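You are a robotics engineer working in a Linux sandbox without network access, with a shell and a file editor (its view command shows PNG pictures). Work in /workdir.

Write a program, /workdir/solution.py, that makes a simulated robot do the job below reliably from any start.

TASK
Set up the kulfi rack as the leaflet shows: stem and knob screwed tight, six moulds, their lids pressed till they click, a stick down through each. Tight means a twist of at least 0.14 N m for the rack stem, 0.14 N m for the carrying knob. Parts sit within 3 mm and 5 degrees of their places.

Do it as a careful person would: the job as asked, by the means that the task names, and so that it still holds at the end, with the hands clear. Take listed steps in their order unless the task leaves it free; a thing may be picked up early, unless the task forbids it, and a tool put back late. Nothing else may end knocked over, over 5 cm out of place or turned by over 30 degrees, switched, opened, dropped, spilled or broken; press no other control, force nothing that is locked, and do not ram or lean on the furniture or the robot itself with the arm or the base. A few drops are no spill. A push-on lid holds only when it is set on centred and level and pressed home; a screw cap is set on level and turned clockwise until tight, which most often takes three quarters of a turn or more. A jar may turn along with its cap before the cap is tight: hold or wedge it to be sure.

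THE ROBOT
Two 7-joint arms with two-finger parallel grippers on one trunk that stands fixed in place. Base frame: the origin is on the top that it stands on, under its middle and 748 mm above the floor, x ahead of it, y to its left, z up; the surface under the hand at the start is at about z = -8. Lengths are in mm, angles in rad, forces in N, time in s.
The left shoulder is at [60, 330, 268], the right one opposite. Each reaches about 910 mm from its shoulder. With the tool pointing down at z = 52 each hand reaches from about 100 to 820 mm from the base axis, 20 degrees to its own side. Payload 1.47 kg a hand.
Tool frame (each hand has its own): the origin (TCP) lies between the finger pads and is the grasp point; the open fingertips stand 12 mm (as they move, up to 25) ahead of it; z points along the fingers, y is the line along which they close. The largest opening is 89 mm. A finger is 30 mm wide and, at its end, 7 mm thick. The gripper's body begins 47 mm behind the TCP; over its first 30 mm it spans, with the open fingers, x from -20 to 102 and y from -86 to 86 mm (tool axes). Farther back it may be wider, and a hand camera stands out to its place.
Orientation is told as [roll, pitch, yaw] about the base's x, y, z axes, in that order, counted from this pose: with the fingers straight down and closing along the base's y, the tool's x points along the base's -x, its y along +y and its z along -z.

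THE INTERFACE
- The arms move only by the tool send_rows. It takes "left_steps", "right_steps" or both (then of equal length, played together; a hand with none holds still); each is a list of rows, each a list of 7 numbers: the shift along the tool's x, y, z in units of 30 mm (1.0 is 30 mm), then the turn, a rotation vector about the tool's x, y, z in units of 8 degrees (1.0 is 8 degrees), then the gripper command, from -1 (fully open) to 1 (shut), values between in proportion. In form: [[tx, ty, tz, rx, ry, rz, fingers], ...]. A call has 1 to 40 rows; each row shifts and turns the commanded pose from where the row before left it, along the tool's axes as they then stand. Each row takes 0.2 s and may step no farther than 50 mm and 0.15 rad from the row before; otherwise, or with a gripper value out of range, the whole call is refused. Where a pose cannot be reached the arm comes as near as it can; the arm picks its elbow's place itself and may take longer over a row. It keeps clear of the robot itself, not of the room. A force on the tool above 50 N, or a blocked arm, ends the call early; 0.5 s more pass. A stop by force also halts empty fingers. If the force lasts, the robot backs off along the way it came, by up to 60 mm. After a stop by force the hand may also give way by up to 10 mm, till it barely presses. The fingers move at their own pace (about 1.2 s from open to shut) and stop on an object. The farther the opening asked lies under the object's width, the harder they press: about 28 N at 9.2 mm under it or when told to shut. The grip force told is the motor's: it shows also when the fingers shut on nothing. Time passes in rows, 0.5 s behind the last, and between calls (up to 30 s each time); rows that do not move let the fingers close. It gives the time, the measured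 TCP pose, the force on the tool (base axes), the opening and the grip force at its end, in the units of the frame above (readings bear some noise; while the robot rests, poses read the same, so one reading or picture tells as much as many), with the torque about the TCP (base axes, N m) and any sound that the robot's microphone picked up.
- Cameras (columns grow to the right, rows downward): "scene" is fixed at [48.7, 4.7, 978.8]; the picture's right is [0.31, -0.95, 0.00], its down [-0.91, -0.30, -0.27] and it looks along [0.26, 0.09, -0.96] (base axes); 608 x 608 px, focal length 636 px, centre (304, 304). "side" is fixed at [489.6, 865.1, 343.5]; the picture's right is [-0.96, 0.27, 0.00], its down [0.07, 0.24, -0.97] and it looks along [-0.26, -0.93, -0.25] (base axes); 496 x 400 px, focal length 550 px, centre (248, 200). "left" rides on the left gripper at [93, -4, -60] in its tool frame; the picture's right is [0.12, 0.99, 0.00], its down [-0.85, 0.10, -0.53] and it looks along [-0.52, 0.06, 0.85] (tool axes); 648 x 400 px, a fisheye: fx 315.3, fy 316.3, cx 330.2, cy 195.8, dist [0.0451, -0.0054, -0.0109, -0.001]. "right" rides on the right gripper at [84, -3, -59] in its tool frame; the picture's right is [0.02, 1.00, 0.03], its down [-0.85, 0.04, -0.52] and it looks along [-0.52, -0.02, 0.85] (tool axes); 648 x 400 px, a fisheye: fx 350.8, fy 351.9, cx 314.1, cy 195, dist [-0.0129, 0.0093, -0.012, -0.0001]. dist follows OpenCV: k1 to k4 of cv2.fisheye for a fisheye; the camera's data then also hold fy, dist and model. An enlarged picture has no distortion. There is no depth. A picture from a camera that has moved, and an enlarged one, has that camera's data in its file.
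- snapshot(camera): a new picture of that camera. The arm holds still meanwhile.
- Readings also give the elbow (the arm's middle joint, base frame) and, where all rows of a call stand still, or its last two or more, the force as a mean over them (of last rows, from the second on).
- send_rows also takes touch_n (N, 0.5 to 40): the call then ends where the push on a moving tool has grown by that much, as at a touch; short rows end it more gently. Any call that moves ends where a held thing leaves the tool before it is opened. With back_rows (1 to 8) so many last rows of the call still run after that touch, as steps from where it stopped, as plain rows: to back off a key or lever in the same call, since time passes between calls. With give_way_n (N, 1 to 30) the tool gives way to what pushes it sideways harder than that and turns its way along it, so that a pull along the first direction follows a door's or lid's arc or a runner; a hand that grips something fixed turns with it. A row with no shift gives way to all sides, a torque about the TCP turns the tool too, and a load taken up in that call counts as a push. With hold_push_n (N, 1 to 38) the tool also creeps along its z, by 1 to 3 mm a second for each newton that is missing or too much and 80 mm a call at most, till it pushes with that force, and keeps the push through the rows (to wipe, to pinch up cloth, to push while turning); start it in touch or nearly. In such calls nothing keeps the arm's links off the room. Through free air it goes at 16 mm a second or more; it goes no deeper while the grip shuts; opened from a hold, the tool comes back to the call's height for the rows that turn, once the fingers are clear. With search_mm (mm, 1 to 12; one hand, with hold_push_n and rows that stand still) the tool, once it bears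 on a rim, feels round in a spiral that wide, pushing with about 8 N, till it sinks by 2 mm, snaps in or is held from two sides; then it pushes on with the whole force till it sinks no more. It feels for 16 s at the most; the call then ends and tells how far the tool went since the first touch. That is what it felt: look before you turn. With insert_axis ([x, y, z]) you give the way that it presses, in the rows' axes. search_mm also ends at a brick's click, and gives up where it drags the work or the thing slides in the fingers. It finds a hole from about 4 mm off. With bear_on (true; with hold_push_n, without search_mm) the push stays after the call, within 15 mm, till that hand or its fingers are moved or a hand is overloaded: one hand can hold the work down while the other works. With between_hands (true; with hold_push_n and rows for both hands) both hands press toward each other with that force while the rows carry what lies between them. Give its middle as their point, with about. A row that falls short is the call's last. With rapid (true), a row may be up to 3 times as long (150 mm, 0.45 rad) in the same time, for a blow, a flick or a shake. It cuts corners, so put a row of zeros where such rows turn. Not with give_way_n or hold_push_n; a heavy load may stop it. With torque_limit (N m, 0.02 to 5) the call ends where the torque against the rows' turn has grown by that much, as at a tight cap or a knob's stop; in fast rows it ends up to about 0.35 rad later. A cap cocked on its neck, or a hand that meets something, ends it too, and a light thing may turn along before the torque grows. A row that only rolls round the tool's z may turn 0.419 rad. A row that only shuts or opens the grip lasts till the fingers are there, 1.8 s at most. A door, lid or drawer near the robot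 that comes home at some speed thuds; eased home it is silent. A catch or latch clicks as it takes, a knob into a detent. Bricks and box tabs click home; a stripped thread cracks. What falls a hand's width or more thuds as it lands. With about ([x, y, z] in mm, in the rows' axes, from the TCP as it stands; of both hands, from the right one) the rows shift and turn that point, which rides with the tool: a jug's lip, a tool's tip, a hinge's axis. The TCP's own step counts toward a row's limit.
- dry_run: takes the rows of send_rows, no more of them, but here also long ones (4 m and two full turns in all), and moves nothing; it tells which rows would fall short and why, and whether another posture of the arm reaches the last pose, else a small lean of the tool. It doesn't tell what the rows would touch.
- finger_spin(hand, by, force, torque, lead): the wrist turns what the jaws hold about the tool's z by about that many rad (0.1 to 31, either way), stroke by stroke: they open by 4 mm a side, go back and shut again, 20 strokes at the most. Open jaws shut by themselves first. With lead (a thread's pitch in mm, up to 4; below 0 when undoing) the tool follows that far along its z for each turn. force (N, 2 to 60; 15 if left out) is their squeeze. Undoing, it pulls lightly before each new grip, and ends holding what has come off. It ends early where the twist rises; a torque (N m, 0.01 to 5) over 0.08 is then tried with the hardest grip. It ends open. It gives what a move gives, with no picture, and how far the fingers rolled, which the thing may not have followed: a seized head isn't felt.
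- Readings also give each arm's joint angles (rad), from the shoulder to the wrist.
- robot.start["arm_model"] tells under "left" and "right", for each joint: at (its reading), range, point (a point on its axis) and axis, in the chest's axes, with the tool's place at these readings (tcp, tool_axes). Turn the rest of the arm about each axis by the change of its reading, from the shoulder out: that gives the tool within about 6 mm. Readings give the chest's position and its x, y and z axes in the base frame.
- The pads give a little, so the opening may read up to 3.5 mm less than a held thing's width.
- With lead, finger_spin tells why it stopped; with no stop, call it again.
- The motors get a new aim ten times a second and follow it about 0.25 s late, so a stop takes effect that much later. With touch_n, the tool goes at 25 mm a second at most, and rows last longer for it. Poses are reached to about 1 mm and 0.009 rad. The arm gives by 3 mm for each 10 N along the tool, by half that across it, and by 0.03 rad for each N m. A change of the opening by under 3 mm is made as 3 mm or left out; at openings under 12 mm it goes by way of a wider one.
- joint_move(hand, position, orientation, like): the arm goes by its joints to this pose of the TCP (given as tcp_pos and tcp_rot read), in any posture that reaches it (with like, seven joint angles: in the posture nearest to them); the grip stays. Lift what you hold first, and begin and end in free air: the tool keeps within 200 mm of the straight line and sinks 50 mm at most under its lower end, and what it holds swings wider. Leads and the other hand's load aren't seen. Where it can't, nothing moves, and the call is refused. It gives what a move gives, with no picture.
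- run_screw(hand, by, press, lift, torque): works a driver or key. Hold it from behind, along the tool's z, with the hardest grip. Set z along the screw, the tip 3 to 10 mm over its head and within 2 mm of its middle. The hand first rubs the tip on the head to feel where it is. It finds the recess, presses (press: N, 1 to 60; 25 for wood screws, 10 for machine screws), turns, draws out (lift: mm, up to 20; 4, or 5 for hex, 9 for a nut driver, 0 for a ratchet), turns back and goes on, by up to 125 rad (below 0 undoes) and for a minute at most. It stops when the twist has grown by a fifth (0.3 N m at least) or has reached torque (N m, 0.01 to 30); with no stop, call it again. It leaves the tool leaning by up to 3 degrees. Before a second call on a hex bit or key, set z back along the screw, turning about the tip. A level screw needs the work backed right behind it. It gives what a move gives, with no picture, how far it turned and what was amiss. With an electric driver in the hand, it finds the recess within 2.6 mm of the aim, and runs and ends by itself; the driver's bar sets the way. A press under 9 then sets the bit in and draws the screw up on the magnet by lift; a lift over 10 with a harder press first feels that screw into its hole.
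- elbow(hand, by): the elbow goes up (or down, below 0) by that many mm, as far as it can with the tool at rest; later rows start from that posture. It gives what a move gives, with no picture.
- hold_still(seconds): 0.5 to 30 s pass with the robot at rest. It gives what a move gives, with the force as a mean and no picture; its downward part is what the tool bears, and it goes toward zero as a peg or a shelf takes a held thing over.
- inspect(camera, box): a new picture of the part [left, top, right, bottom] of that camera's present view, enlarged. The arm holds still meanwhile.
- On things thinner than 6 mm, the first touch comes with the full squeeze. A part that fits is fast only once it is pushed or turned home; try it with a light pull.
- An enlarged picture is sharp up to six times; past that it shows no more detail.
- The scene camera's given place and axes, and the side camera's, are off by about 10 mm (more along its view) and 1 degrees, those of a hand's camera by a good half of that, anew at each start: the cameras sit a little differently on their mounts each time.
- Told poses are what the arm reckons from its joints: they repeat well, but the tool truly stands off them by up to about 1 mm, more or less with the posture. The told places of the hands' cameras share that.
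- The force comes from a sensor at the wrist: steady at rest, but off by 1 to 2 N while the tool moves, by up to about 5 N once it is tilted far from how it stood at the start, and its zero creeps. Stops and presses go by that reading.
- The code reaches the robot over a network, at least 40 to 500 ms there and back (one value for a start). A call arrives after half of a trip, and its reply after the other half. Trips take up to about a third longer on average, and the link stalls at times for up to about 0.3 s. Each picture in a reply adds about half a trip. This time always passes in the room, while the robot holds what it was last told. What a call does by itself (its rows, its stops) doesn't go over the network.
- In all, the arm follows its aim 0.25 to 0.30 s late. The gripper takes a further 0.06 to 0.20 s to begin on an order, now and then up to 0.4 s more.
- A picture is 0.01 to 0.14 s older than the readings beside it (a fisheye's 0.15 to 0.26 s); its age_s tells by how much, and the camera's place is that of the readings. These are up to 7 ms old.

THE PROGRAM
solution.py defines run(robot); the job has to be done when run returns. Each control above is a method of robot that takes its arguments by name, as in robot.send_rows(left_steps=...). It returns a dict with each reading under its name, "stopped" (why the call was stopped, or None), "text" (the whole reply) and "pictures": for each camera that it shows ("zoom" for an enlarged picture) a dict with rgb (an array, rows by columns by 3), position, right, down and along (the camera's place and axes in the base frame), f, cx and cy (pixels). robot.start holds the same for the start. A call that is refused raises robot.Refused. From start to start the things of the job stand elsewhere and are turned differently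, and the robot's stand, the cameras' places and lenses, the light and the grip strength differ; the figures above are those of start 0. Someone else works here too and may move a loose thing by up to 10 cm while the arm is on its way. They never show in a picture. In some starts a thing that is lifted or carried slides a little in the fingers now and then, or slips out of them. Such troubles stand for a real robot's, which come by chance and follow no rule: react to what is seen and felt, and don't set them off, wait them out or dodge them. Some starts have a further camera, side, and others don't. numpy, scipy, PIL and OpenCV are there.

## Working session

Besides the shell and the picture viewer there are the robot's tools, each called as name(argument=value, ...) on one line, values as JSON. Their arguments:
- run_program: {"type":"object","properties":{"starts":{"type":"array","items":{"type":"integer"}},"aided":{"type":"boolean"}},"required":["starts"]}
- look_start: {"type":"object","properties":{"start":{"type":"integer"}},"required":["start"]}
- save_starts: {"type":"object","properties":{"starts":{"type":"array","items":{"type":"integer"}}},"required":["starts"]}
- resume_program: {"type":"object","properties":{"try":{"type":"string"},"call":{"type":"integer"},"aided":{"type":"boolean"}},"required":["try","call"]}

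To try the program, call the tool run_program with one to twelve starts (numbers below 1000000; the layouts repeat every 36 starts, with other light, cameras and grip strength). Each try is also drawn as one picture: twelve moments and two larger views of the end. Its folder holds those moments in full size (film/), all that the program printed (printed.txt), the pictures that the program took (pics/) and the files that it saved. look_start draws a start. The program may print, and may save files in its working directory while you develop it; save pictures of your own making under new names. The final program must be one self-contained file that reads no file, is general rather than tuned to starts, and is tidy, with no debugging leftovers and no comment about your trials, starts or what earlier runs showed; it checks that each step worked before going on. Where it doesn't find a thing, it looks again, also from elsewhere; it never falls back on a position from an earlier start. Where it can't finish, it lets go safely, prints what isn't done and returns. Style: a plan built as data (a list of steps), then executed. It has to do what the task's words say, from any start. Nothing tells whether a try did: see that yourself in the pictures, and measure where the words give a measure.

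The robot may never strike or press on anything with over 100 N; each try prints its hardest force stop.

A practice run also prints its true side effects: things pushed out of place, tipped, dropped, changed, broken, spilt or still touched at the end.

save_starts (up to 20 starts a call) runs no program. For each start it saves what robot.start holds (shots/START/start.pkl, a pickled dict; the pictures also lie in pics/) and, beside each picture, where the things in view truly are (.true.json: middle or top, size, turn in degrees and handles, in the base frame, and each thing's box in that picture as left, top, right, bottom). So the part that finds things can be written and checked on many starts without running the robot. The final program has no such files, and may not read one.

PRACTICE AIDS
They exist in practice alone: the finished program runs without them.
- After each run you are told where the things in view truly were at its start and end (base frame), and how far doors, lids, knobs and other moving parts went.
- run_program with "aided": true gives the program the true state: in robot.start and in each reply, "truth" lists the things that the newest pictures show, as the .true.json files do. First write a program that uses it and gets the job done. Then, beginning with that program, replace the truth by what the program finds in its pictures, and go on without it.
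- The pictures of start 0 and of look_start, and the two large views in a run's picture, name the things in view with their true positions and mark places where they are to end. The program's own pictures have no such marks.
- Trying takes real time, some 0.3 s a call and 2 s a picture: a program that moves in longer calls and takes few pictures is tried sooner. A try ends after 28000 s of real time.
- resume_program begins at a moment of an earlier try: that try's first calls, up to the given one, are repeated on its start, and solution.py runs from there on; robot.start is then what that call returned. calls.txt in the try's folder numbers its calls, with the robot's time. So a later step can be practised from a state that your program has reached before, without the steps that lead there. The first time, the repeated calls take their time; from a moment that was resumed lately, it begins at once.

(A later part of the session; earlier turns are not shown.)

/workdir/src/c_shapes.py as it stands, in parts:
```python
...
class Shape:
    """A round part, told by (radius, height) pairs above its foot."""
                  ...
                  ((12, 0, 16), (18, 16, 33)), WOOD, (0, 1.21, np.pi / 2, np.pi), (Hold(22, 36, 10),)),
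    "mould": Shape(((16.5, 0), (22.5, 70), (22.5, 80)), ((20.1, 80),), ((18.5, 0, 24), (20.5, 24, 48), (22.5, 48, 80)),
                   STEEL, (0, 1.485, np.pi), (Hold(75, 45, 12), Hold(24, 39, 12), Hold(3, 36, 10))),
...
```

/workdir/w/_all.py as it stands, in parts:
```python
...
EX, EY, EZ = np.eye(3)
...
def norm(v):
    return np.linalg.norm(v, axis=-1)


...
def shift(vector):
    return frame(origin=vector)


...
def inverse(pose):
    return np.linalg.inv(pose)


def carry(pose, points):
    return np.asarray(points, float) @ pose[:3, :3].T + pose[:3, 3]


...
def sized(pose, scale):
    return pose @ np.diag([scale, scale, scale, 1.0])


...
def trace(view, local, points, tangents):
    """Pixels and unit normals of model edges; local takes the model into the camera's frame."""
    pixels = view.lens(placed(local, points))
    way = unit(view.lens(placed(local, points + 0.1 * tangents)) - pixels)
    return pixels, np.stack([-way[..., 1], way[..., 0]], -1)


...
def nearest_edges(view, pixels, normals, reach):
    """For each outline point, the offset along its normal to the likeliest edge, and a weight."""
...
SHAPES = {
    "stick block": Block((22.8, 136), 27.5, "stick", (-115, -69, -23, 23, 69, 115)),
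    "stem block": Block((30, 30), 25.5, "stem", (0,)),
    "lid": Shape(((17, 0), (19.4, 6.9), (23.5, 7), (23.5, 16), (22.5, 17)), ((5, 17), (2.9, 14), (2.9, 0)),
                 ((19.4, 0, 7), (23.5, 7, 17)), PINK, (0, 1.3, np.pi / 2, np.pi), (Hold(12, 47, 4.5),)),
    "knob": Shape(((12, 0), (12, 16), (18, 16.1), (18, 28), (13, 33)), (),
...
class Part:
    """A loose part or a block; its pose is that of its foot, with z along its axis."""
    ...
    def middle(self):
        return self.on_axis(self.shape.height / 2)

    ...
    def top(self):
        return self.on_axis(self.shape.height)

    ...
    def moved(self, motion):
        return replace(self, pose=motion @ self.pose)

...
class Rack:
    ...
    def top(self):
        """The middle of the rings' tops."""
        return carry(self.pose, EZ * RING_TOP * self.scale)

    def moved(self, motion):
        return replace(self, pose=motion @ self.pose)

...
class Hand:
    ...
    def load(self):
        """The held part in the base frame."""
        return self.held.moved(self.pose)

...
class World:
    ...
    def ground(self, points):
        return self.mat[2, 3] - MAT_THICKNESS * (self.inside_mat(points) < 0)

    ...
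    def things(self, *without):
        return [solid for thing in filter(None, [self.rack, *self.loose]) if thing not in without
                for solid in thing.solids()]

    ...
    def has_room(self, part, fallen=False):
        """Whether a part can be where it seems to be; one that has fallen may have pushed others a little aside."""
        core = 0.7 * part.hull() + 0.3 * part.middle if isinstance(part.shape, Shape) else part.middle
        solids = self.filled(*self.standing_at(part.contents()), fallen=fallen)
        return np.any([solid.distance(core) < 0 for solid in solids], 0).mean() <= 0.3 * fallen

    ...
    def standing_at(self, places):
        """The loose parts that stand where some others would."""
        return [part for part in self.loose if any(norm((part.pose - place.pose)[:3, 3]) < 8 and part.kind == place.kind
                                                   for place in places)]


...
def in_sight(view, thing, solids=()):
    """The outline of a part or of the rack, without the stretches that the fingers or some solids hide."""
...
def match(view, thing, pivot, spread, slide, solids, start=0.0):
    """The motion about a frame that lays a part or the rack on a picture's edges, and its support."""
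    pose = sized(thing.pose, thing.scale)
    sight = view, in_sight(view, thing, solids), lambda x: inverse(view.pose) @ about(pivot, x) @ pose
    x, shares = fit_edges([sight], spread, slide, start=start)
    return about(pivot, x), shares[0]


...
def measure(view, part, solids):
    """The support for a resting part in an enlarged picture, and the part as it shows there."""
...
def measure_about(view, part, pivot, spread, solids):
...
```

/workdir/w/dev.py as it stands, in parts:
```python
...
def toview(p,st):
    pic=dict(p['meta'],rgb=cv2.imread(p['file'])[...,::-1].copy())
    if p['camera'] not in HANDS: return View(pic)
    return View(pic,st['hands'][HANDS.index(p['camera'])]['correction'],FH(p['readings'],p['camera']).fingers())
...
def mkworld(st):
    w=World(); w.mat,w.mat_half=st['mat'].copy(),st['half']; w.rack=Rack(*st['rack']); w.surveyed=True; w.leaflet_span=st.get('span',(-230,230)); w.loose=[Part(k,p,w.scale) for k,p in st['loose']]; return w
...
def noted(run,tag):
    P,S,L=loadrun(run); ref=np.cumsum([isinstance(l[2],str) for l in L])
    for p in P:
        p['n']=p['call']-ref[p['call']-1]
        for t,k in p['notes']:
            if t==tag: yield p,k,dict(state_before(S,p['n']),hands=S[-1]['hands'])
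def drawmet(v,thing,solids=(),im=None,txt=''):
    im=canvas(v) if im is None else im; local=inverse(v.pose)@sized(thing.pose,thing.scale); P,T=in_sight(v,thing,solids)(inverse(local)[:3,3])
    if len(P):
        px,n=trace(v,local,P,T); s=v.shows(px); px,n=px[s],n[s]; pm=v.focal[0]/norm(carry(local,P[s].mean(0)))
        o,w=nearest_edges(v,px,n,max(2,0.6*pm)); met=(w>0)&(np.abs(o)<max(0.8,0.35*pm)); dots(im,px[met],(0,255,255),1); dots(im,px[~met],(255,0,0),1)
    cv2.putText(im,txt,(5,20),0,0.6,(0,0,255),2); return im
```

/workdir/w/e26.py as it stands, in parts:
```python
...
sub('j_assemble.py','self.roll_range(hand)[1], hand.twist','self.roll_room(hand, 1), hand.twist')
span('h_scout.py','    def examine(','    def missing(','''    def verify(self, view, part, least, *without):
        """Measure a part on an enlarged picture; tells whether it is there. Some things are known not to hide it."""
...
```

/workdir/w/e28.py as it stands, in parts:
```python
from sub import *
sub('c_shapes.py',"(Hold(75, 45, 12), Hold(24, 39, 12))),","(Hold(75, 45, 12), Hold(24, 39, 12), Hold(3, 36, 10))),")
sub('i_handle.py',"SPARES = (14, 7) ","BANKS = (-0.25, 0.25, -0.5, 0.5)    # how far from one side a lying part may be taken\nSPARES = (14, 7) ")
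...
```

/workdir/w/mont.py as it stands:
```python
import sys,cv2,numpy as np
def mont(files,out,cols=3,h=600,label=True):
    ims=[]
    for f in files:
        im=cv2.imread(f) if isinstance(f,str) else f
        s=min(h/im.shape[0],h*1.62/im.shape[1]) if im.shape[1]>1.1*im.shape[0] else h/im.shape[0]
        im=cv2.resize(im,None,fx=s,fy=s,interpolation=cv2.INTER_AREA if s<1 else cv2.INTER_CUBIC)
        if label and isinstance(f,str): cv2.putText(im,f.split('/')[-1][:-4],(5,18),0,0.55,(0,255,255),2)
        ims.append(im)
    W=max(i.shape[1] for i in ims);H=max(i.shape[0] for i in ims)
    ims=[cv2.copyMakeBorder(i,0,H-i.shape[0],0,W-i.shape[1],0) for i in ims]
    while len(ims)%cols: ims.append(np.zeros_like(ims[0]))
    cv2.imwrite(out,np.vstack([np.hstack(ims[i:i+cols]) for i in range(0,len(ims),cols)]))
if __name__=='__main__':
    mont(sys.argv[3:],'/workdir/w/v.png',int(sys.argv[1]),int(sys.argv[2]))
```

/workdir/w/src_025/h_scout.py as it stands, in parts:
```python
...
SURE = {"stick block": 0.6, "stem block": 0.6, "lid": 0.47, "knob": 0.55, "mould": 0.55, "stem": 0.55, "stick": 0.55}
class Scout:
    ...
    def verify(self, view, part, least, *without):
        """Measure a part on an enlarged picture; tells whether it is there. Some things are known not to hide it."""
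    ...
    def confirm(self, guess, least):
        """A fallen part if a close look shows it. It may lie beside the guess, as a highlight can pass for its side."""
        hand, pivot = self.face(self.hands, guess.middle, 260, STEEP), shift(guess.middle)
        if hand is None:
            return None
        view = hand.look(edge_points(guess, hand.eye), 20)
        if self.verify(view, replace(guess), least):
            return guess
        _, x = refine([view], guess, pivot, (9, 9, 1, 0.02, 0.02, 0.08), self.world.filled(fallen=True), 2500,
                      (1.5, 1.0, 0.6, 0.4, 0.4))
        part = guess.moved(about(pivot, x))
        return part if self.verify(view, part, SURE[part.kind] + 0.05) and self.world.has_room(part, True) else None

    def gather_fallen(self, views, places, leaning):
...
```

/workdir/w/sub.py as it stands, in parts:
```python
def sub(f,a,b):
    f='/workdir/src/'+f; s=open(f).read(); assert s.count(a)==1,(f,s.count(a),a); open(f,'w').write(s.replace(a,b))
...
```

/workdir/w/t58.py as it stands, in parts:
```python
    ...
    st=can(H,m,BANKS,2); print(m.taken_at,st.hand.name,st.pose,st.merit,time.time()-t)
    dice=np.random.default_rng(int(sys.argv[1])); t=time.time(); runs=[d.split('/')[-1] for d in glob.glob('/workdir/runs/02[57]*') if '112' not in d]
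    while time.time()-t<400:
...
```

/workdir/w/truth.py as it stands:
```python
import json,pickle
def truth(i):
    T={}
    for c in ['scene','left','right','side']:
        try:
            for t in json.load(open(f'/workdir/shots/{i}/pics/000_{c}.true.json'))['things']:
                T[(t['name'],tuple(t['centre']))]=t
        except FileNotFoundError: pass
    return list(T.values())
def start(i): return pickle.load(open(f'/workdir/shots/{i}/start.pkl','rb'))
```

```bash
cd /workdir && sed -n 85,104p src/g_find.py; sed -n 121,140p src/g_find.py; sed -n 161,202p src/g_find.py; cd w; cat > t59.py <<'EOF'
from dev import *
ims=[]; rec=[]
for run in [d.split('/')[-1] for d in sorted(glob.glob('/workdir/runs/02[4578]*'))]:
  last=None
  for p,k,st in noted(run,'examine'):
    w=mkworld(st); part=Part(k['part'][0],k['seen'],w.scale)
    if part.lying and part.kind=='mould' and p['n']!=last:
        last=p['n']; v=toview(p,st); rec.append((run,p,k,st))
        if k['share']<0.6: ims.append(cv2.resize(drawmet(v,part,txt='%d %s %.2f'%(len(rec)-1,run[9:],k['share'])),(300,300),interpolation=cv2.INTER_AREA))
print(len(rec),len(ims)); pickle.dump(rec,open('lyingmoulds.pkl','wb'))
ims=ims[:30]; ims+=[ims[0]*0]*(-len(ims)%6)
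cv2.imwrite('o.png',np.vstack([np.hstack(ims[i:i+6]) for i in range(0,len(ims),6)]))
EOF
python t59.py
```

```text
def is_plain(view, part, solids, least=0.6):
    """Whether a picture would show enough of a part, and has the part's colour there."""
    points = edge_points(part, view.eye)
    pixels = view.project(points)
    free = view.shows(pixels) & ~hidden(points, view.eye, [*view.fingers, *solids])
    if free.mean() < least:
        return False
    inner = 0.65 * pixels[free] + 0.35 * pixels[free].mean(0)
    red, green, blue = np.log(view.sample(inner[None])[0] + 2).T
    hue, (low, high) = np.median([(red + blue) / 2 - green, red - blue], axis=1), part.shape.colour
    return bool(np.all((hue > low) & (hue < high)))


def match(view, thing, pivot, spread, slide, solids, start=0.0):
    """The motion about a frame that lays a part or the rack on a picture's edges, and its support."""
    pose = sized(thing.pose, thing.scale)
    sight = view, in_sight(view, thing, solids), lambda x: inverse(view.pose) @ about(pivot, x) @ pose
    x, shares = fit_edges([sight], spread, slide, start=start)
    return about(pivot, x), shares[0]

def refine(views, part, pivot, spread, solids, count, grains=(1.0, 0.6, 0.4, 0.4)):
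    """A random search, in ever finer steps, for the nudge about a pivot that lays a part best on some pictures.

    Shadows and highlights shift from picture to picture, but a part's outline stays. Gives a score and the nudge.
    """
    pose, dice, best = sized(part.pose, part.scale), np.random.default_rng(0), np.zeros((1, 6))
    outlines = [in_sight(view, part, solids)(carry(inverse(pose), view.eye)) for view in views]
    total = sum(len(edge_points(part, view.eye)) + len(points) for view, (points, _) in zip(views, outlines)) / 2
    for k, grain in enumerate(grains):
        x = np.vstack([best, np.resize(best, (count, 6)) + 0.45 ** k * dice.normal(size=(count, 6))])
        motions, scores = about(pivot, x * spread), -0.002 * norm(x) ** 2
        for view, (points, tangents) in zip(views, outlines):
            if len(points):
                pixels, normals = trace(view, inverse(view.pose) @ motions @ pose, points, tangents)
                edges = view.edges(grain * view.focal[0] / norm(view.eye - part.middle))
                scores += np.sum(view.sample(pixels, edges) * doubled(normals), (1, 2)) / total
        best = x[np.argsort(-scores)[:12]]
    return scores.max(), best[0] * spread


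def fallen(views, world, kind, places, leaning):
    """Scored guesses at parts of a kind that lie round some places, or else lean or lie on things there."""
    lattice = carry(world.mat, [(x, y, 0) for x in range(-420, 400, 66) for y in range(-594, 600, 66)])
    lattice[:, 2] = world.ground(lattice)
    shape, found = SHAPES[kind], []
    for tile in lattice[norm(lattice[:, None] - places).min(1) < 1.4 * SCAN_SPAN]:
        if not leaning or min(solid.distance(tile + 10 * EZ) for solid in world.filled()) < 30 + shape.height / 4:
            found.append(pooled(views, world, kind, shape.falls(leaning), tile))
        for top in world.tops(tile) if leaning else ():
            found.append(pooled(views, world, kind, shape.falls(False), np.append(tile[:2], top)))
    return sorted(found, key=lambda pair: -pair[0])


def measure(view, part, solids):
    """The support for a resting part in an enlarged picture, and the part as it shows there."""
    if isinstance(part.shape, Block):
        pivot, spread = part.top, (3, 3, 2, 0.002, 0.002, 0.02)
    elif part.tilt > 0.5:
        pivot, spread = part.middle, (2, 2, 1, 0.02, 0.02, 0.05)
    elif part.kind == "stick":
        pivot, spread = part.on_axis(10), (1, 1, 0.3, 0.04, 0.04, 0.01)
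    else:
        lean = 0.15 if part.shape.height < 50 else 0.03
        pivot, spread = part.top, (3, 3, 4, lean, lean, 0.01)
    return measure_about(view, part, shift(pivot), spread, solids)


def measure_about(view, part, pivot, spread, solids):
    motion, share = match(view, part, pivot, spread, 2 * spread[0], solids)
    if share < 0.75:
        _, x = refine([view], part, pivot, spread, solids, 1500)
        second = match(view, part, pivot, spread, 0, solids, x)
        motion, share = max((motion, share + 0.02), second, key=lambda fit: fit[1])
    return share, part.moved(motion)


def measure_held(view, part, tool):
    """The same for a part between the fingers, where it can only slide and turn in the plane of the pads."""
    pivot = frame(tool[:3, :3], part.on_axis(part.hold.height))
    return measure_about(view, part, pivot, (2, 0.7, 3, 0.01, 0.06 if part.kind == "stick" else 0.2, 0.01), ())


122 73
```

View /workdir/w/o.png

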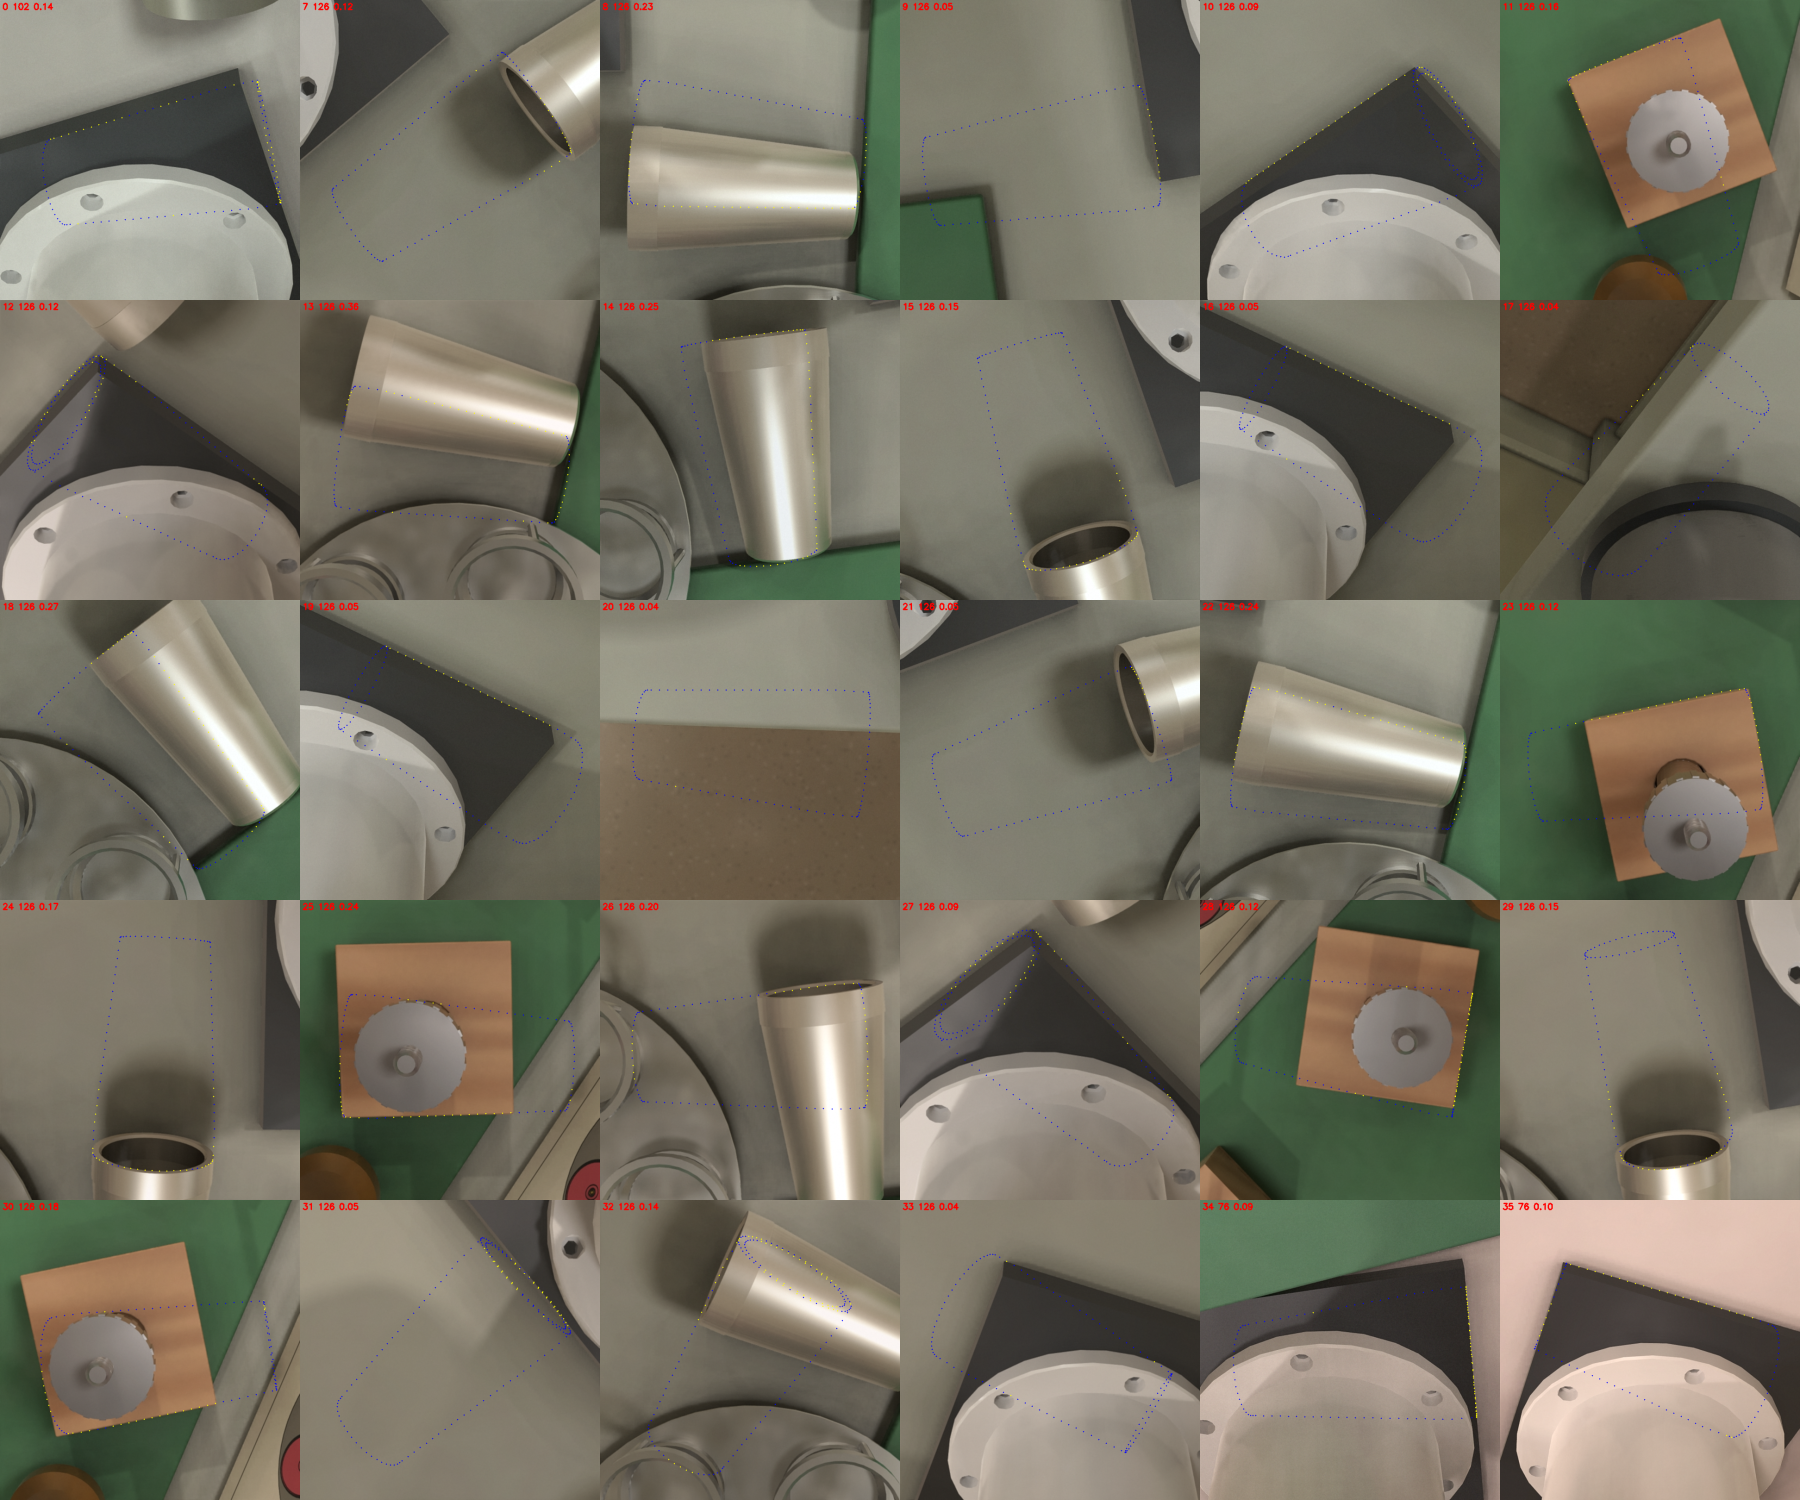

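```bash
cd /workdir/w && cat > t60.py <<'EOF'
from dev import *
rec=pickle.load(open('lyingmoulds.pkl','rb'))
def P(r): return Part('mould',r[2]['seen'],r[3]['rack'][1])
def G(r): return Part('mould',r[2]['part'][1],r[3]['rack'][1])
def true(r): return any(q[0]==r[0] and q[2]['share']>0.49 and norm(P(q).top-G(r).top)<6 and norm(P(q).middle-G(r).middle)<6 for q in rec)
if __name__=='__main__':
  for i,r in enumerate(rec):
    if not true(r): continue
    run,p,k,st=r; v=toview(p,st); part=P(r); local=inverse(v.pose)@sized(part.pose,part.scale); pts,T=in_sight(v,part,())(inverse(local)[:3,3])
    px,n=trace(v,local,pts,T); pm=v.focal[0]/norm(carry(local,pts.mean(0))); n*=np.sign(np.sum(n*(px-px.mean(0)),1))[:,None]
    o,wt=nearest_edges(v,px,n,1.5*pm); side=np.cross(inverse(local)[:3,3],EZ)
    grp={'foot':pts[:,2]<0.1,'top':pts[:,2]>79.9,'A':(pts[:,2]>0.1)&(pts[:,2]<79.9)&(pts@side>0),'B':(pts[:,2]>0.1)&(pts[:,2]<79.9)&(pts@side<0)}
    print(i,run[9:],'%.2f'%k['share'],'pm %.1f'%pm,'dz %.1f'%(part.middle[2]-mkworld(st).ground(part.middle)-19.9*part.scale),' '.join('%s %.1f/%.0f%%/pk%.0f'%(g,np.median(o[m&(wt>0)])/pm if (m&(wt>0)).any() else 9,100*(wt[m]>0).mean() if m.any() else 0,np.median(4*wt[m]/(1-wt[m])) if m.any() else 0) for g,m in grp.items()))
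EOF
OMP_NUM_THREADS=1 python t60.py
```

```text
1 102 0.78 pm 6.2 dz -1.4 foot -0.1/86%/pk18 top -0.2/89%/pk15 A -0.3/96%/pk7 B -0.1/100%/pk23
2 102 0.83 pm 6.2 dz -2.5 foot -0.3/100%/pk9 top -0.1/96%/pk10 A -0.0/100%/pk15 B -0.2/65%/pk2
3 102 0.84 pm 5.5 dz -1.6 foot -0.1/100%/pk10 top -0.0/100%/pk12 A -0.0/100%/pk16 B -0.1/65%/pk3
4 102 0.71 pm 5.4 dz -0.4 foot -0.2/95%/pk11 top -0.0/92%/pk26 A 0.0/92%/pk3 B -0.0/96%/pk13
5 102 0.81 pm 5.9 dz -2.5 foot -0.4/90%/pk9 top -0.0/96%/pk23 A -0.1/62%/pk2 B -0.0/100%/pk12
6 102 0.80 pm 5.7 dz -2.4 foot -0.3/100%/pk10 top -0.0/96%/pk12 A -0.3/46%/pk0 B -0.1/100%/pk7
36 76 0.89 pm 5.7 dz -1.9 foot -0.1/90%/pk22 top -0.1/93%/pk20 A -0.1/96%/pk10 B -0.1/100%/pk10
37 76 0.86 pm 5.7 dz -1.9 foot -0.1/100%/pk24 top -0.0/89%/pk17 A -0.1/100%/pk11 B -0.1/100%/pk20
38 76 0.77 pm 5.3 dz -0.7 foot -0.0/29%/pk0 top 0.0/71%/pk4 A -0.0/100%/pk13 B -0.0/96%/pk13
39 76 0.83 pm 5.5 dz -2.6 foot -0.3/100%/pk13 top -0.1/98%/pk15 A -0.0/100%/pk12 B -0.3/96%/pk3
40 76 0.89 pm 5.3 dz -1.5 foot -0.0/100%/pk8 top -0.0/96%/pk13 A -0.1/100%/pk9 B -0.1/100%/pk4
41 76 0.88 pm 5.9 dz -1.1 foot 0.0/100%/pk11 top 0.0/93%/pk12 A -0.1/100%/pk5 B -0.1/100%/pk14
42 76 0.56 pm 5.6 dz -0.5 foot -0.3/75%/pk8 top -0.0/71%/pk9 A 0.0/92%/pk4 B -0.0/96%/pk3
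43 76 0.85 pm 5.3 dz -1.6 foot -0.2/100%/pk14 top -0.0/94%/pk21 A -0.1/92%/pk3 B -0.1/100%/pk8
44 79 0.80 pm 6.2 dz -1.5 foot -0.3/100%/pk27 top -0.1/96%/pk9 A -0.1/100%/pk20 B -0.2/100%/pk21
45 79 0.91 pm 6.3 dz -0.7 foot -0.0/98%/pk16 top 0.0/92%/pk9 A -0.1/96%/pk22 B -0.1/100%/pk11
46 79 0.91 pm 6.0 dz -3.1 foot -0.1/95%/pk5 top -0.1/89%/pk22 A -0.1/100%/pk17 B -0.1/92%/pk9
47 79 0.97 pm 8.4 dz -0.7 foot 0.1/100%/pk12 top 0.0/100%/pk19 A -0.1/100%/pk7 B -0.1/96%/pk8
48 98 0.88 pm 6.2 dz -2.6 foot -0.2/90%/pk18 top -0.0/93%/pk18 A -0.2/88%/pk4 B -0.0/100%/pk33
49 98 0.56 pm 6.3 dz -2.3 foot -0.5/95%/pk22 top -0.0/93%/pk18 A -0.3/96%/pk5 B -0.0/96%/pk19
50 98 0.90 pm 6.0 dz -1.0 foot -0.0/100%/pk15 top 0.0/100%/pk29 A -0.0/88%/pk4 B -0.0/100%/pk25
51 98 0.93 pm 6.3 dz -2.4 foot -0.1/100%/pk10 top -0.1/96%/pk14 A -0.0/100%/pk18 B -0.2/100%/pk3
52 98 0.89 pm 6.0 dz -2.1 foot -0.1/100%/pk12 top -0.0/96%/pk16 A -0.1/100%/pk5 B -0.1/100%/pk3
53 98 0.77 pm 5.8 dz -1.0 foot -0.0/66%/pk10 top 0.0/92%/pk27 A -0.1/85%/pk12 B -0.0/100%/pk11
54 98 0.77 pm 6.3 dz -1.9 foot -0.6/95%/pk11 top -0.1/93%/pk25 A -0.3/96%/pk3 B -0.1/100%/pk11
55 98 0.91 pm 5.9 dz -2.4 foot -0.1/100%/pk12 top -0.0/98%/pk19 A -0.1/96%/pk3 B -0.0/100%/pk13
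69 162 0.61 pm 5.1 dz -0.6 foot -0.4/70%/pk8 top -0.1/98%/pk25 A -0.1/100%/pk13 B -0.7/96%/pk15
70 162 0.86 pm 6.2 dz -1.1 foot -0.1/100%/pk12 top 0.0/95%/pk14 A -0.2/100%/pk5 B -0.1/92%/pk7
72 112 0.65 pm 4.7 dz -0.7 foot -0.2/90%/pk11 top -0.2/96%/pk25 A -0.0/100%/pk16 B -0.0/100%/pk5
73 115 0.44 pm 5.1 dz 0.0 foot -0.7/95%/pk17 top -0.0/98%/pk8 A -0.1/96%/pk12 B -0.5/100%/pk10
74 115 0.83 pm 6.0 dz -0.1 foot -0.0/100%/pk12 top 0.0/77%/pk6 A -0.1/96%/pk15 B -0.1/100%/pk6
75 115 0.68 pm 5.1 dz -0.9 foot -0.7/86%/pk5 top -0.0/96%/pk13 A -0.0/100%/pk8 B -0.0/100%/pk4
76 115 0.92 pm 7.9 dz -0.3 foot 0.0/100%/pk8 top 0.0/93%/pk17 A -0.1/92%/pk4 B -0.1/100%/pk7
77 117 0.76 pm 5.1 dz -0.9 foot -0.2/86%/pk25 top -0.0/78%/pk8 A -0.4/100%/pk28 B -0.1/100%/pk17
78 117 0.85 pm 6.0 dz -0.9 foot -0.0/94%/pk6 top 0.0/94%/pk11 A -0.1/100%/pk9 B -0.2/96%/pk16
79 129 0.70 pm 5.2 dz -2.0 foot -0.2/90%/pk11 top -0.1/89%/pk17 A -0.1/100%/pk19 B -0.8/100%/pk7
80 129 0.87 pm 7.2 dz -0.3 foot 0.0/100%/pk10 top 0.0/95%/pk12 A -0.2/54%/pk2 B -0.1/100%/pk10
81 134 0.30 pm 5.3 dz 0.6 foot -0.2/71%/pk14 top -0.4/32%/pk0 A -0.0/100%/pk16 B -0.4/96%/pk14
87 134 0.36 pm 5.2 dz 0.7 foot -0.5/67%/pk11 top -0.0/79%/pk19 A -0.5/31%/pk0 B -0.2/100%/pk6
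93 134 0.85 pm 5.1 dz -1.0 foot -0.4/90%/pk22 top -0.0/96%/pk16 A -0.1/100%/pk13 B -0.1/100%/pk36
94 134 0.46 pm 5.4 dz 1.0 foot -0.7/67%/pk8 top 0.0/75%/pk17 A -0.1/88%/pk4 B -0.0/88%/pk4
95 134 0.91 pm 6.3 dz -0.9 foot -0.1/100%/pk13 top -0.0/100%/pk28 A -0.0/100%/pk13 B -0.0/100%/pk25
96 134 0.90 pm 5.3 dz -0.9 foot -0.2/90%/pk11 top -0.1/89%/pk22 A -0.0/100%/pk28 B -0.1/92%/pk5
97 134 0.92 pm 5.9 dz -1.1 foot -0.2/100%/pk9 top -0.0/97%/pk19 A -0.1/100%/pk18 B -0.1/100%/pk6
98 134 0.91 pm 5.9 dz 0.2 foot -0.0/98%/pk17 top 0.0/100%/pk34 A -0.1/100%/pk15 B -0.1/96%/pk28
99 134 0.70 pm 5.3 dz -1.4 foot -0.6/100%/pk17 top -0.0/91%/pk35 A -0.1/96%/pk8 B -0.2/100%/pk18
100 134 0.81 pm 5.8 dz -2.3 foot -0.4/100%/pk15 top -0.0/96%/pk16 A -0.2/92%/pk5 B -0.1/100%/pk18
101 138 0.51 pm 5.0 dz 0.1 foot -0.6/95%/pk32 top -0.0/93%/pk21 A -0.5/92%/pk9 B -0.0/96%/pk37
102 138 0.77 pm 5.5 dz 0.6 foot 0.0/83%/pk17 top 0.0/96%/pk23 A -0.4/100%/pk10 B -0.1/100%/pk24
103 138 0.84 pm 5.0 dz -2.1 foot -0.4/95%/pk13 top -0.1/96%/pk34 A -0.1/96%/pk4 B -0.1/100%/pk18
104 138 0.86 pm 5.6 dz -2.0 foot -0.2/100%/pk11 top 0.0/99%/pk16 A -0.1/77%/pk3 B -0.0/100%/pk11
105 141 0.43 pm 5.1 dz -1.9 foot -0.8/100%/pk7 top -0.0/95%/pk9 A -0.5/100%/pk5 B -0.1/100%/pk12
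106 141 0.72 pm 5.0 dz -2.6 foot -0.3/100%/pk13 top -0.1/93%/pk10 A -0.0/100%/pk11 B -0.4/85%/pk2
107 141 0.86 pm 5.8 dz -2.4 foot -0.1/100%/pk9 top -0.0/99%/pk10 A -0.0/100%/pk17 B -0.1/81%/pk3
108 141 0.89 pm 7.4 dz -1.2 foot 0.1/100%/pk8 top 0.0/91%/pk16 A -0.1/96%/pk8 B -0.1/92%/pk8
109 198 0.28 pm 5.1 dz 0.4 foot -0.6/70%/pk9 top 0.0/88%/pk25 A -0.1/96%/pk8 B -1.0/69%/pk2
113 198 0.54 pm 5.2 dz 1.3 foot -0.2/80%/pk9 top -0.1/85%/pk12 A -0.1/92%/pk5 B -0.2/96%/pk4
114 198 0.95 pm 6.4 dz -0.9 foot -0.2/100%/pk16 top 0.0/97%/pk18 A -0.1/100%/pk18 B -0.2/96%/pk15
115 112 0.87 pm 5.6 dz -2.3 foot -0.1/100%/pk19 top 0.0/97%/pk13 A -0.1/100%/pk14 B -0.1/100%/pk15
116 112 0.36 pm 4.8 dz -0.7 foot -1.1/90%/pk7 top 0.0/96%/pk22 A -0.7/88%/pk4 B -0.0/100%/pk15
117 112 0.23 pm 4.7 dz -0.9 foot -1.0/100%/pk7 top -0.0/93%/pk23 A -0.7/88%/pk5 B -0.0/100%/pk16
119 112 0.28 pm 4.9 dz -0.8 foot -1.1/90%/pk7 top -0.0/93%/pk23 A -0.7/77%/pk3 B -0.0/100%/pk16
120 112 0.50 pm 4.8 dz -1.4 foot -1.0/95%/pk9 top -0.0/91%/pk19 A -0.5/69%/pk3 B -0.0/100%/pk17
121 112 0.58 pm 5.3 dz -1.8 foot -0.4/100%/pk10 top -0.0/96%/pk17 A -0.1/62%/pk2 B -0.0/100%/pk13
```

```bash
cd /workdir/w && cat > t61.py <<'EOF'
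from t60 import *
import dev
base=SHAPES['mould']
views=[toview(r[1],r[3]) for r in rec]; T=np.array([true(r) for r in rec])
sel=[i for i,r in enumerate(rec) if (T[i] and (r[2]['share']<0.8 or i%3==0)) or (not T[i] and r[2]['share']>0.17)]
V=[(0,0,1),(0.5,0.15,1),(0.5,0.15,2),(0.7,0.25,1.5)] if sys.argv[1]=='0' else [(0,0,2.5),(0.5,0.15,1.5),(0.7,0.25,1),(0.7,0.25,2.5)]
for f,dr,zs in V:
    SHAPES['mould']=replace(base,profile=((16.5-dr,f),(22.5-dr,70),(22.5-dr,80))); S=[];Z=[]
    for i in sel:
        g=G(rec[i]); w=mkworld(rec[i][3]); g=g.moved(shift(EZ*(w.ground(g.middle)+19.5*g.scale-g.middle[2]))) if T[i] else g
        s,seen=measure_about(views[i],g,shift(g.middle),(2,2,zs,0.02,0.02,0.05),[]); S.append(s); Z.append(seen.middle[2]-g.middle[2])
    S,Z,t=np.array(S),np.array(Z),T[sel]
    print(f,dr,zs,'true lowest',np.sort(S[t])[:9],'median %.2f'%np.median(S[t]),'dz %.1f+-%.1f'%(Z[t].mean(),Z[t].std()),'false top',np.sort(S[~t])[-5:],flush=True)
EOF
export OMP_NUM_THREADS=1; (python t61.py 0 > d1.txt 2>&1 & python t61.py 1 > d2.txt 2>&1; wait); cat d1.txt d2.txt
```

```text
0 0 1 true lowest [0.23 0.23 0.26 0.29 0.33 0.36 0.42 0.43 0.43] median 0.72 dz -0.8+-0.5 false top [0.3  0.3  0.33 0.42 0.53]
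0.5 0.15 1 true lowest [0.43 0.58 0.61 0.65 0.69 0.69 0.7  0.73 0.73] median 0.84 dz -0.6+-0.5 false top [0.36 0.38 0.45 0.55 0.78]
0.5 0.15 2 true lowest [0.56 0.59 0.65 0.67 0.73 0.76 0.76 0.77 0.77] median 0.85 dz -1.2+-0.9 false top [0.42 0.5  0.57 0.82 0.94]
0.7 0.25 1.5 true lowest [0.56 0.58 0.67 0.74 0.76 0.76 0.77 0.78 0.8 ] median 0.85 dz -0.5+-0.7 false top [0.42 0.5  0.54 0.81 0.93]
0 0 2.5 true lowest [0.5  0.59 0.59 0.64 0.71 0.72 0.73 0.74 0.77] median 0.83 dz -2.7+-1.3 false top [0.39 0.41 0.56 0.8  0.93]
0.5 0.15 1.5 true lowest [0.52 0.55 0.59 0.73 0.76 0.76 0.77 0.77 0.78] median 0.85 dz -1.0+-0.7 false top [0.39 0.48 0.57 0.78 0.92]
0.7 0.25 1 true lowest [0.5  0.62 0.66 0.68 0.73 0.73 0.75 0.76 0.76] median 0.84 dz -0.3+-0.5 false top [0.42 0.5  0.51 0.63 0.82]
0.7 0.25 2.5 true lowest [0.53 0.64 0.67 0.75 0.77 0.77 0.77 0.8  0.8 ] median 0.86 dz -0.7+-1.0 false top [0.45 0.48 0.55 0.81 0.95]
```

```bash
cd /workdir/w && cat > t62.py <<'EOF'
from t60 import *
base=SHAPES['mould']
if sys.argv[1]=='0':
    SHAPES['mould']=replace(base,profile=((16.25,0.7),(22.25,70),(22.25,80))); ims=[]
    for i,r in enumerate(rec):
        if true(r) or r[2]['share']<0.17: continue
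        v=toview(r[1],r[3]); g=G(r); s,seen=measure_about(v,g,shift(g.middle),(2,2,1.5,0.02,0.02,0.05),[])
        if s>0.36: ims.append(cv2.resize(drawmet(v,seen,txt='%d %s %.2f'%(i,r[0][9:],s)),(300,300),interpolation=cv2.INTER_AREA))
    cv2.imwrite('o.png',np.hstack(ims))
else:
    R=[]
    for run in [d.split('/')[-1] for d in sorted(glob.glob('/workdir/runs/02[57]*'))]:
        X=[(p,k,st) for p,k,st in noted(run,'examine') if k['part'][0]=='mould' and k['share']>0.5 and k['seen'][2,2]>0.9]; R+=X[::7]
    VV=[toview(p,st) for p,k,st in R]; print(len(R))
    for f,r0,r1,ri in ((0,16.5,22.5,20.1),(0.7,16.25,22.25,20.1),(0.7,16.2,22.35,20.1),(0.7,16.2,22.5,20.1)):
        SHAPES['mould']=replace(base,profile=((r0,f),(r1,70),(r1,80)),marks=((ri,80),)); S=[];Z=[]
        for v,(p,k,st) in zip(VV,R):
            w=mkworld(st); g=Part('mould',k['part'][1],w.scale); s,seen=measure(v,g,w.things(*w.standing_at([g]))); S.append(s)
            Z.append(seen.top[2]-80*w.scale-(w.ground(seen.middle)+5*w.scale*(norm((seen.middle-w.rack.top)[:2])<80)))
        print(f,r0,r1,np.percentile(S,[0,10,50,90]),np.percentile(Z,[10,50,90]),flush=True)
EOF
export OMP_NUM_THREADS=1; (python t62.py 0 > d1.txt 2>&1 & python t62.py 1 > d2.txt 2>&1; wait); cat d1.txt d2.txt
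```

```text
71
0 16.5 22.5 [0.82 0.89 0.94 0.97] [-1.05 -0.13  0.33]
0.7 16.25 22.25 [0.83 0.88 0.93 0.97] [0.   0.99 2.08]
0.7 16.2 22.35 [0.78 0.88 0.93 0.97] [-0.28  0.64  1.34]
0.7 16.2 22.5 [0.83 0.89 0.94 0.97] [-0.88  0.02  0.48]
```

View /workdir/w/o.png

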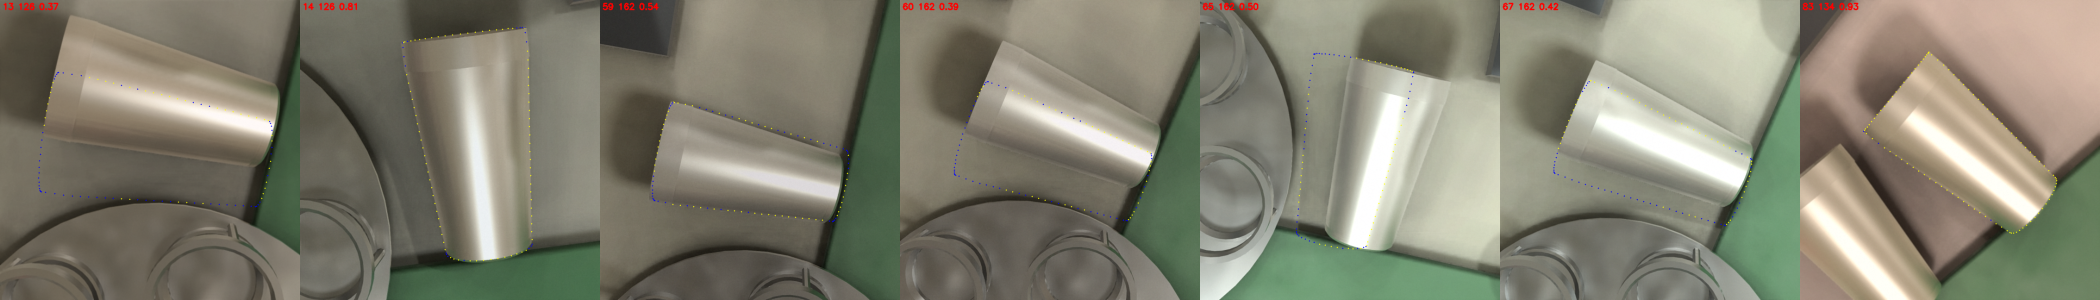

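```bash
cd /workdir/w && sed -i 's/^V=.*/V=[(0.7,16.2,22.5),(0.7,15.9,22.5)] if sys.argv[1]=="0" else [(0.7,16.2,22.3),(0.7,16.0,22.3)]/; s/^for f,dr,zs in V:/zs=1.5\nfor f,dr,r1 in V:/; s/profile=((16.5-dr,f),(22.5-dr,70),(22.5-dr,80))/profile=((dr,f),(r1,70),(22.5,80))/; s/print(f,dr,zs,/print(f,dr,r1,/' t61.py; export OMP_NUM_THREADS=1; (python t61.py 0 > d1.txt 2>&1 & python t61.py 1 > d2.txt 2>&1; wait); cat d1.txt d2.txt
cat > t63.py <<'EOF'
from dev import *
import re,collections
D=collections.defaultdict(list)
for f in glob.glob('/workdir/runs/'+sys.argv[1]+'/printed.txt'):
    kind=None
    for l in open(f):
        m=re.match(r'\s+examine (.*?) \[.*tilt ([\d.]+).*share ([\d.]+) True',l)
        if m: kind=m[1]; D[m[1]+(' lying' if float(m[2])>30 else '')].append(float(m[3]))
        m=re.match(r'\s+(held|host|rack) .*share ([\d.]+)',l)
        if m: D[m[1]+' '+str(kind)].append(float(m[2]))
for k,v in sorted(D.items()): print(k,len(v),np.sort(v)[:5],np.percentile(v,[10,50]))
EOF
python t63.py '02[457]*'
```

```text
0.7 16.2 22.5 true lowest [0.53 0.62 0.67 0.73 0.73 0.75 0.76 0.76 0.79] median 0.86 dz -0.8+-0.8 false top [0.41 0.5  0.55 0.86 0.92]
0.7 15.9 22.5 true lowest [0.51 0.65 0.7  0.74 0.76 0.77 0.77 0.77 0.78] median 0.85 dz -0.4+-0.7 false top [0.42 0.47 0.61 0.9  0.93]
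0.7 16.2 22.3 true lowest [0.51 0.61 0.68 0.72 0.76 0.76 0.77 0.77 0.78] median 0.86 dz -0.6+-0.7 false top [0.41 0.49 0.55 0.83 0.92]
0.7 16.0 22.3 true lowest [0.25 0.64 0.67 0.72 0.77 0.77 0.77 0.77 0.78] median 0.86 dz -0.3+-0.7 false top [0.46 0.51 0.58 0.81 0.84]
held knob 38 [0.63 0.65 0.65 0.66 0.67] [0.67 0.75]
held lid 201 [0.62 0.63 0.64 0.64 0.64] [0.67 0.72]
held mould 209 [0.75 0.75 0.76 0.76 0.77] [0.81 0.87]
held stem 36 [0.65 0.65 0.69 0.72 0.72] [0.72 0.76]
held stick 196 [0.52 0.54 0.59 0.59 0.6 ] [0.66 0.76]
host knob 38 [0.48 0.48 0.55 0.56 0.58] [0.57 0.69]
host lid 201 [0.56 0.57 0.58 0.59 0.6 ] [0.66 0.73]
host stick 196 [0.11 0.16 0.47 0.47 0.51] [0.58 0.68]
knob 194 [0.75 0.75 0.75 0.77 0.78] [0.83 0.89]
lid 662 [0.59 0.69 0.69 0.69 0.69] [0.76 0.84]
mould 629 [0.7  0.71 0.73 0.73 0.77] [0.89 0.94]
mould lying 55 [0.43 0.44 0.46 0.51 0.54] [0.56 0.84]
rack knob 82 [0.67 0.69 0.7  0.71 0.71] [0.72 0.79]
rack lid 205 [0.38 0.4  0.4  0.41 0.41] [0.45 0.5 ]
rack mould 209 [0.34 0.39 0.42 0.43 0.46] [0.55 0.66]
rack stem 72 [0.71 0.72 0.72 0.72 0.74] [0.75 0.8 ]
rack stick 197 [0.31 0.36 0.36 0.36 0.37] [0.42 0.49]
stem 147 [0.65 0.67 0.7  0.7  0.71] [0.73 0.77]
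stem block 36 [0.75 0.75 0.77 0.78 0.8 ] [0.79 0.82]
stick 402 [0.48 0.49 0.5  0.52 0.55] [0.63 0.69]
stick block 38 [0.84 0.85 0.85 0.86 0.86] [0.86 0.88]
```

```bash
cd /workdir/w && cat > e29.py <<'EOF'
from sub import *
sub('c_shapes.py','Shape(((16.5, 0), (22.5, 70)','Shape(((16, 0.7), (22.5, 70)')
sub('g_find.py','(2, 2, 1, 0.02, 0.02, 0.05)','(2, 2, 1.5, 0.02, 0.02, 0.05)')
sub('h_scout.py',"""        if self.verify(view, replace(guess), least):
            return guess
""","""        if self.verify(view, replace(guess), SURE[guess.kind] + 0.05):
            return guess
""")
sub('h_scout.py',"""        return part if self.verify(view, part, SURE[part.kind] + 0.05) and self.world.has_room(part, True) else None
""","""        if self.verify(view, part, SURE[part.kind] + 0.05) and self.world.has_room(part, fallen=True):
            return part
        return guess if self.verify(view, replace(guess), least) else None
""")
EOF
python e29.py; cd ../runs; for r in 140 198; do echo "## $r"; grep -v '^\s*$' 027_start$r/printed.txt | grep -B13 -A3 "has been moved\|isn't seen in its" | cut -c1-130; done; grep -B4 -A3 'host.*share 0.1' 02[457]*/printed.txt | cut -c1-170
```

```text
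## 140
  pick right [393.8 -46.2  28.9] lean 0.26 open 58
   examine lid [391.4 -41.7   6.7] tilt 0.1 moved [0.2 0.4 0.7] share 0.91 True
   rack [261.    1.   -0.7] [ 0.2  0.3 24.6] share 0.50
   held foot [ 0.1  0.4 -0.5] turn 0.1 share 0.76
   host [ 0.1  0.3 -0.4] share 0.81
   rests at 1.3 [-1.  -1.   1.7]
   examine lid [316.5  26.4  81.9] tilt 0.1 moved [-0.   0.4  1. ] share 0.84 True
== [set lid 1 on] call 399 sim 830 real 1171 cpu 93
  #404 t=842.5 send_rows ['heard: snap']
== [click lid 1 home] call 405 sim 844 real 1198 cpu 93
  pick left [ 194.8 -128.5   29.2] lean 0.26 open 58
   examine lid [ 192.3 -124.3    7.4] tilt 0.2 moved [0.  0.1 1.1] share 0.86 True
   rack [263.4   4.8  -0.3] [-0.   0.3 25.1] share 0.49
set lid 2 on: the rack has been moved
   rack [263.5   4.8  -0.2] [-0.2  0.3 25. ] share 0.50
   held foot [-0.  -0.7  0.4] turn 0.2 share 0.76
   host [ 0.1  0.6 -0.3] share 0.67
## 198
   rests at 1.6 [ 0.6 -0.5  1.8]
  #501 t=952.9 send_rows ['heard: snap']
   examine lid [297.8 153.1  83. ] tilt 0.1 moved [ 1.  -0.1 -0.1] share 0.87 True
== [set lid 2 on] call 505 sim 957 real 1548 cpu 253
== [click lid 2 home] call 505 sim 957 real 1548 cpu 253
  pick right [167.4 -75.9  20.7] lean 0.26 open 60
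   examine lid [166.2 -80.7  -1.8] tilt 0.1 moved [-0.1 -0.1 -0.2] share 0.88 True
   rack [287.7  90.7  -1.7] [-0.1 -0.4 22.1] share 0.51
   held foot [-0.1  0.5  0.2] turn 0.1 share 0.71
   host [ 0.2  0.1 -0.5] share 0.80
   rests at 1.4 [ 0.2 -0.7  1.6]
  #523 t=988.1 send_rows ['heard: snap']
   examine lid [237.8 129.9  83. ] tilt 0.0 moved [ 0.6  0.5 -0.4] share 0.91 False
set lid 3 on: the lid isn't seen in its place
   examine lid [237.8 130.2  83.4] tilt 0.1 moved [0.6 0.8 0.1] share 0.90 True
== [set lid 3 on] call 532 sim 998 real 1604 cpu 259
== [click lid 3 home] call 532 sim 998 real 1604 cpu 259
  pick right [ 237.4 -115.4   28.3] lean 0.26 open 60
   examine lid [ 234.8 -119.7    6.1] tilt 0.1 moved [-0.  -0.3  0.2] share 0.84 True
   rack [287.7  90.7  -1.8] [ 0.1 -0.3 21.9] share 0.46
   held foot [ 1.2 -0.4 -5.4] turn 2.3 share 0.66
   host [-0.  -0.5 -0.3] share 0.72
   rests at 4.0 [ 0.8 -0.6  1.2]
   examine lid [229.5  68.   84.5] tilt 0.1 moved [0.9 1.  1.2] share 0.90 True
== [set lid 4 on] call 556 sim 1038 real 1660 cpu 265
  #561 t=1048.2 send_rows ['heard: snap']
== [click lid 4 home] call 563 sim 1051 real 1677 cpu 265
  pick left [  55.3 -136.4   20.4] lean 0.26 open 60
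   examine lid [  51.2 -136.2   -1. ] tilt 0.2 moved [ 0.7 -0.   0.9] share 0.87 True
   rack [289.7  94.6  -1.6] [ 0.5  0.1 21.8] share 0.49
set lid 5 on: the rack has been moved
   rack [289.6  94.6  -1.3] [ 0.6  0.2 21.7] share 0.46
   held foot [-0.9 -0.3 -0.1] turn 0.1 share 0.73
   host [ 0.1  0.1 -0.2] share 0.75
024_start84/printed.txt-  pick right [450.9 -39.1 147.5] lean 0.26 open 19
024_start84/printed.txt-   examine stick [456.5 -42.6  76.3] tilt 2.8 moved [ 6.  -2.9 -0.1] share 0.67 True
024_start84/printed.txt-   rack [ 243.  -170.6    3.5] [-0.1  0.2 46.3] share 0.36
024_start84/printed.txt-   held foot [-0.2 -0.3 -0.8] turn 0.1 share 0.62
024_start84/printed.txt:   host [ 0.3 -0.4 -0. ] share 0.16
024_start84/printed.txt-   rests at 0.4 [ 0.3 -0.3  1.3]
024_start84/printed.txt-   examine stick [ 195.6 -220.4   82.2] tilt 0.2 moved [ 0.  -0.4  0. ] share 0.64 True
024_start84/printed.txt-== [put stick 4 in] call 696 sim 1229 real 1708 cpu 170
--
025_start72/printed.txt-  pick left [471.6 157.3 130.6] lean 0.26 open 18
025_start72/printed.txt-   examine stick [468.7 156.9  65.2] tilt 1.3 moved [ 0.2  3.1 -0. ] share 0.68 True
025_start72/printed.txt-   rack [255.   89.1  -1.3] [-0.   0.1 12.8] share 0.44
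025_start72/printed.txt-   held foot [-0.6 -0.  -1.2] turn 0.2 share 0.66
025_start72/printed.txt:   host [ 0.3 -0.2 -0. ] share 0.11
025_start72/printed.txt-   rests at 1.9 [ 0.  -0.2  0.1]
025_start72/printed.txt-   examine stick [195.5  75.8  69.4] tilt 0.7 moved [1.4 0.3 0. ] share 0.72 True
025_start72/printed.txt-== [put stick 4 in] call 631 sim 1115 real 1508 cpu 138
```

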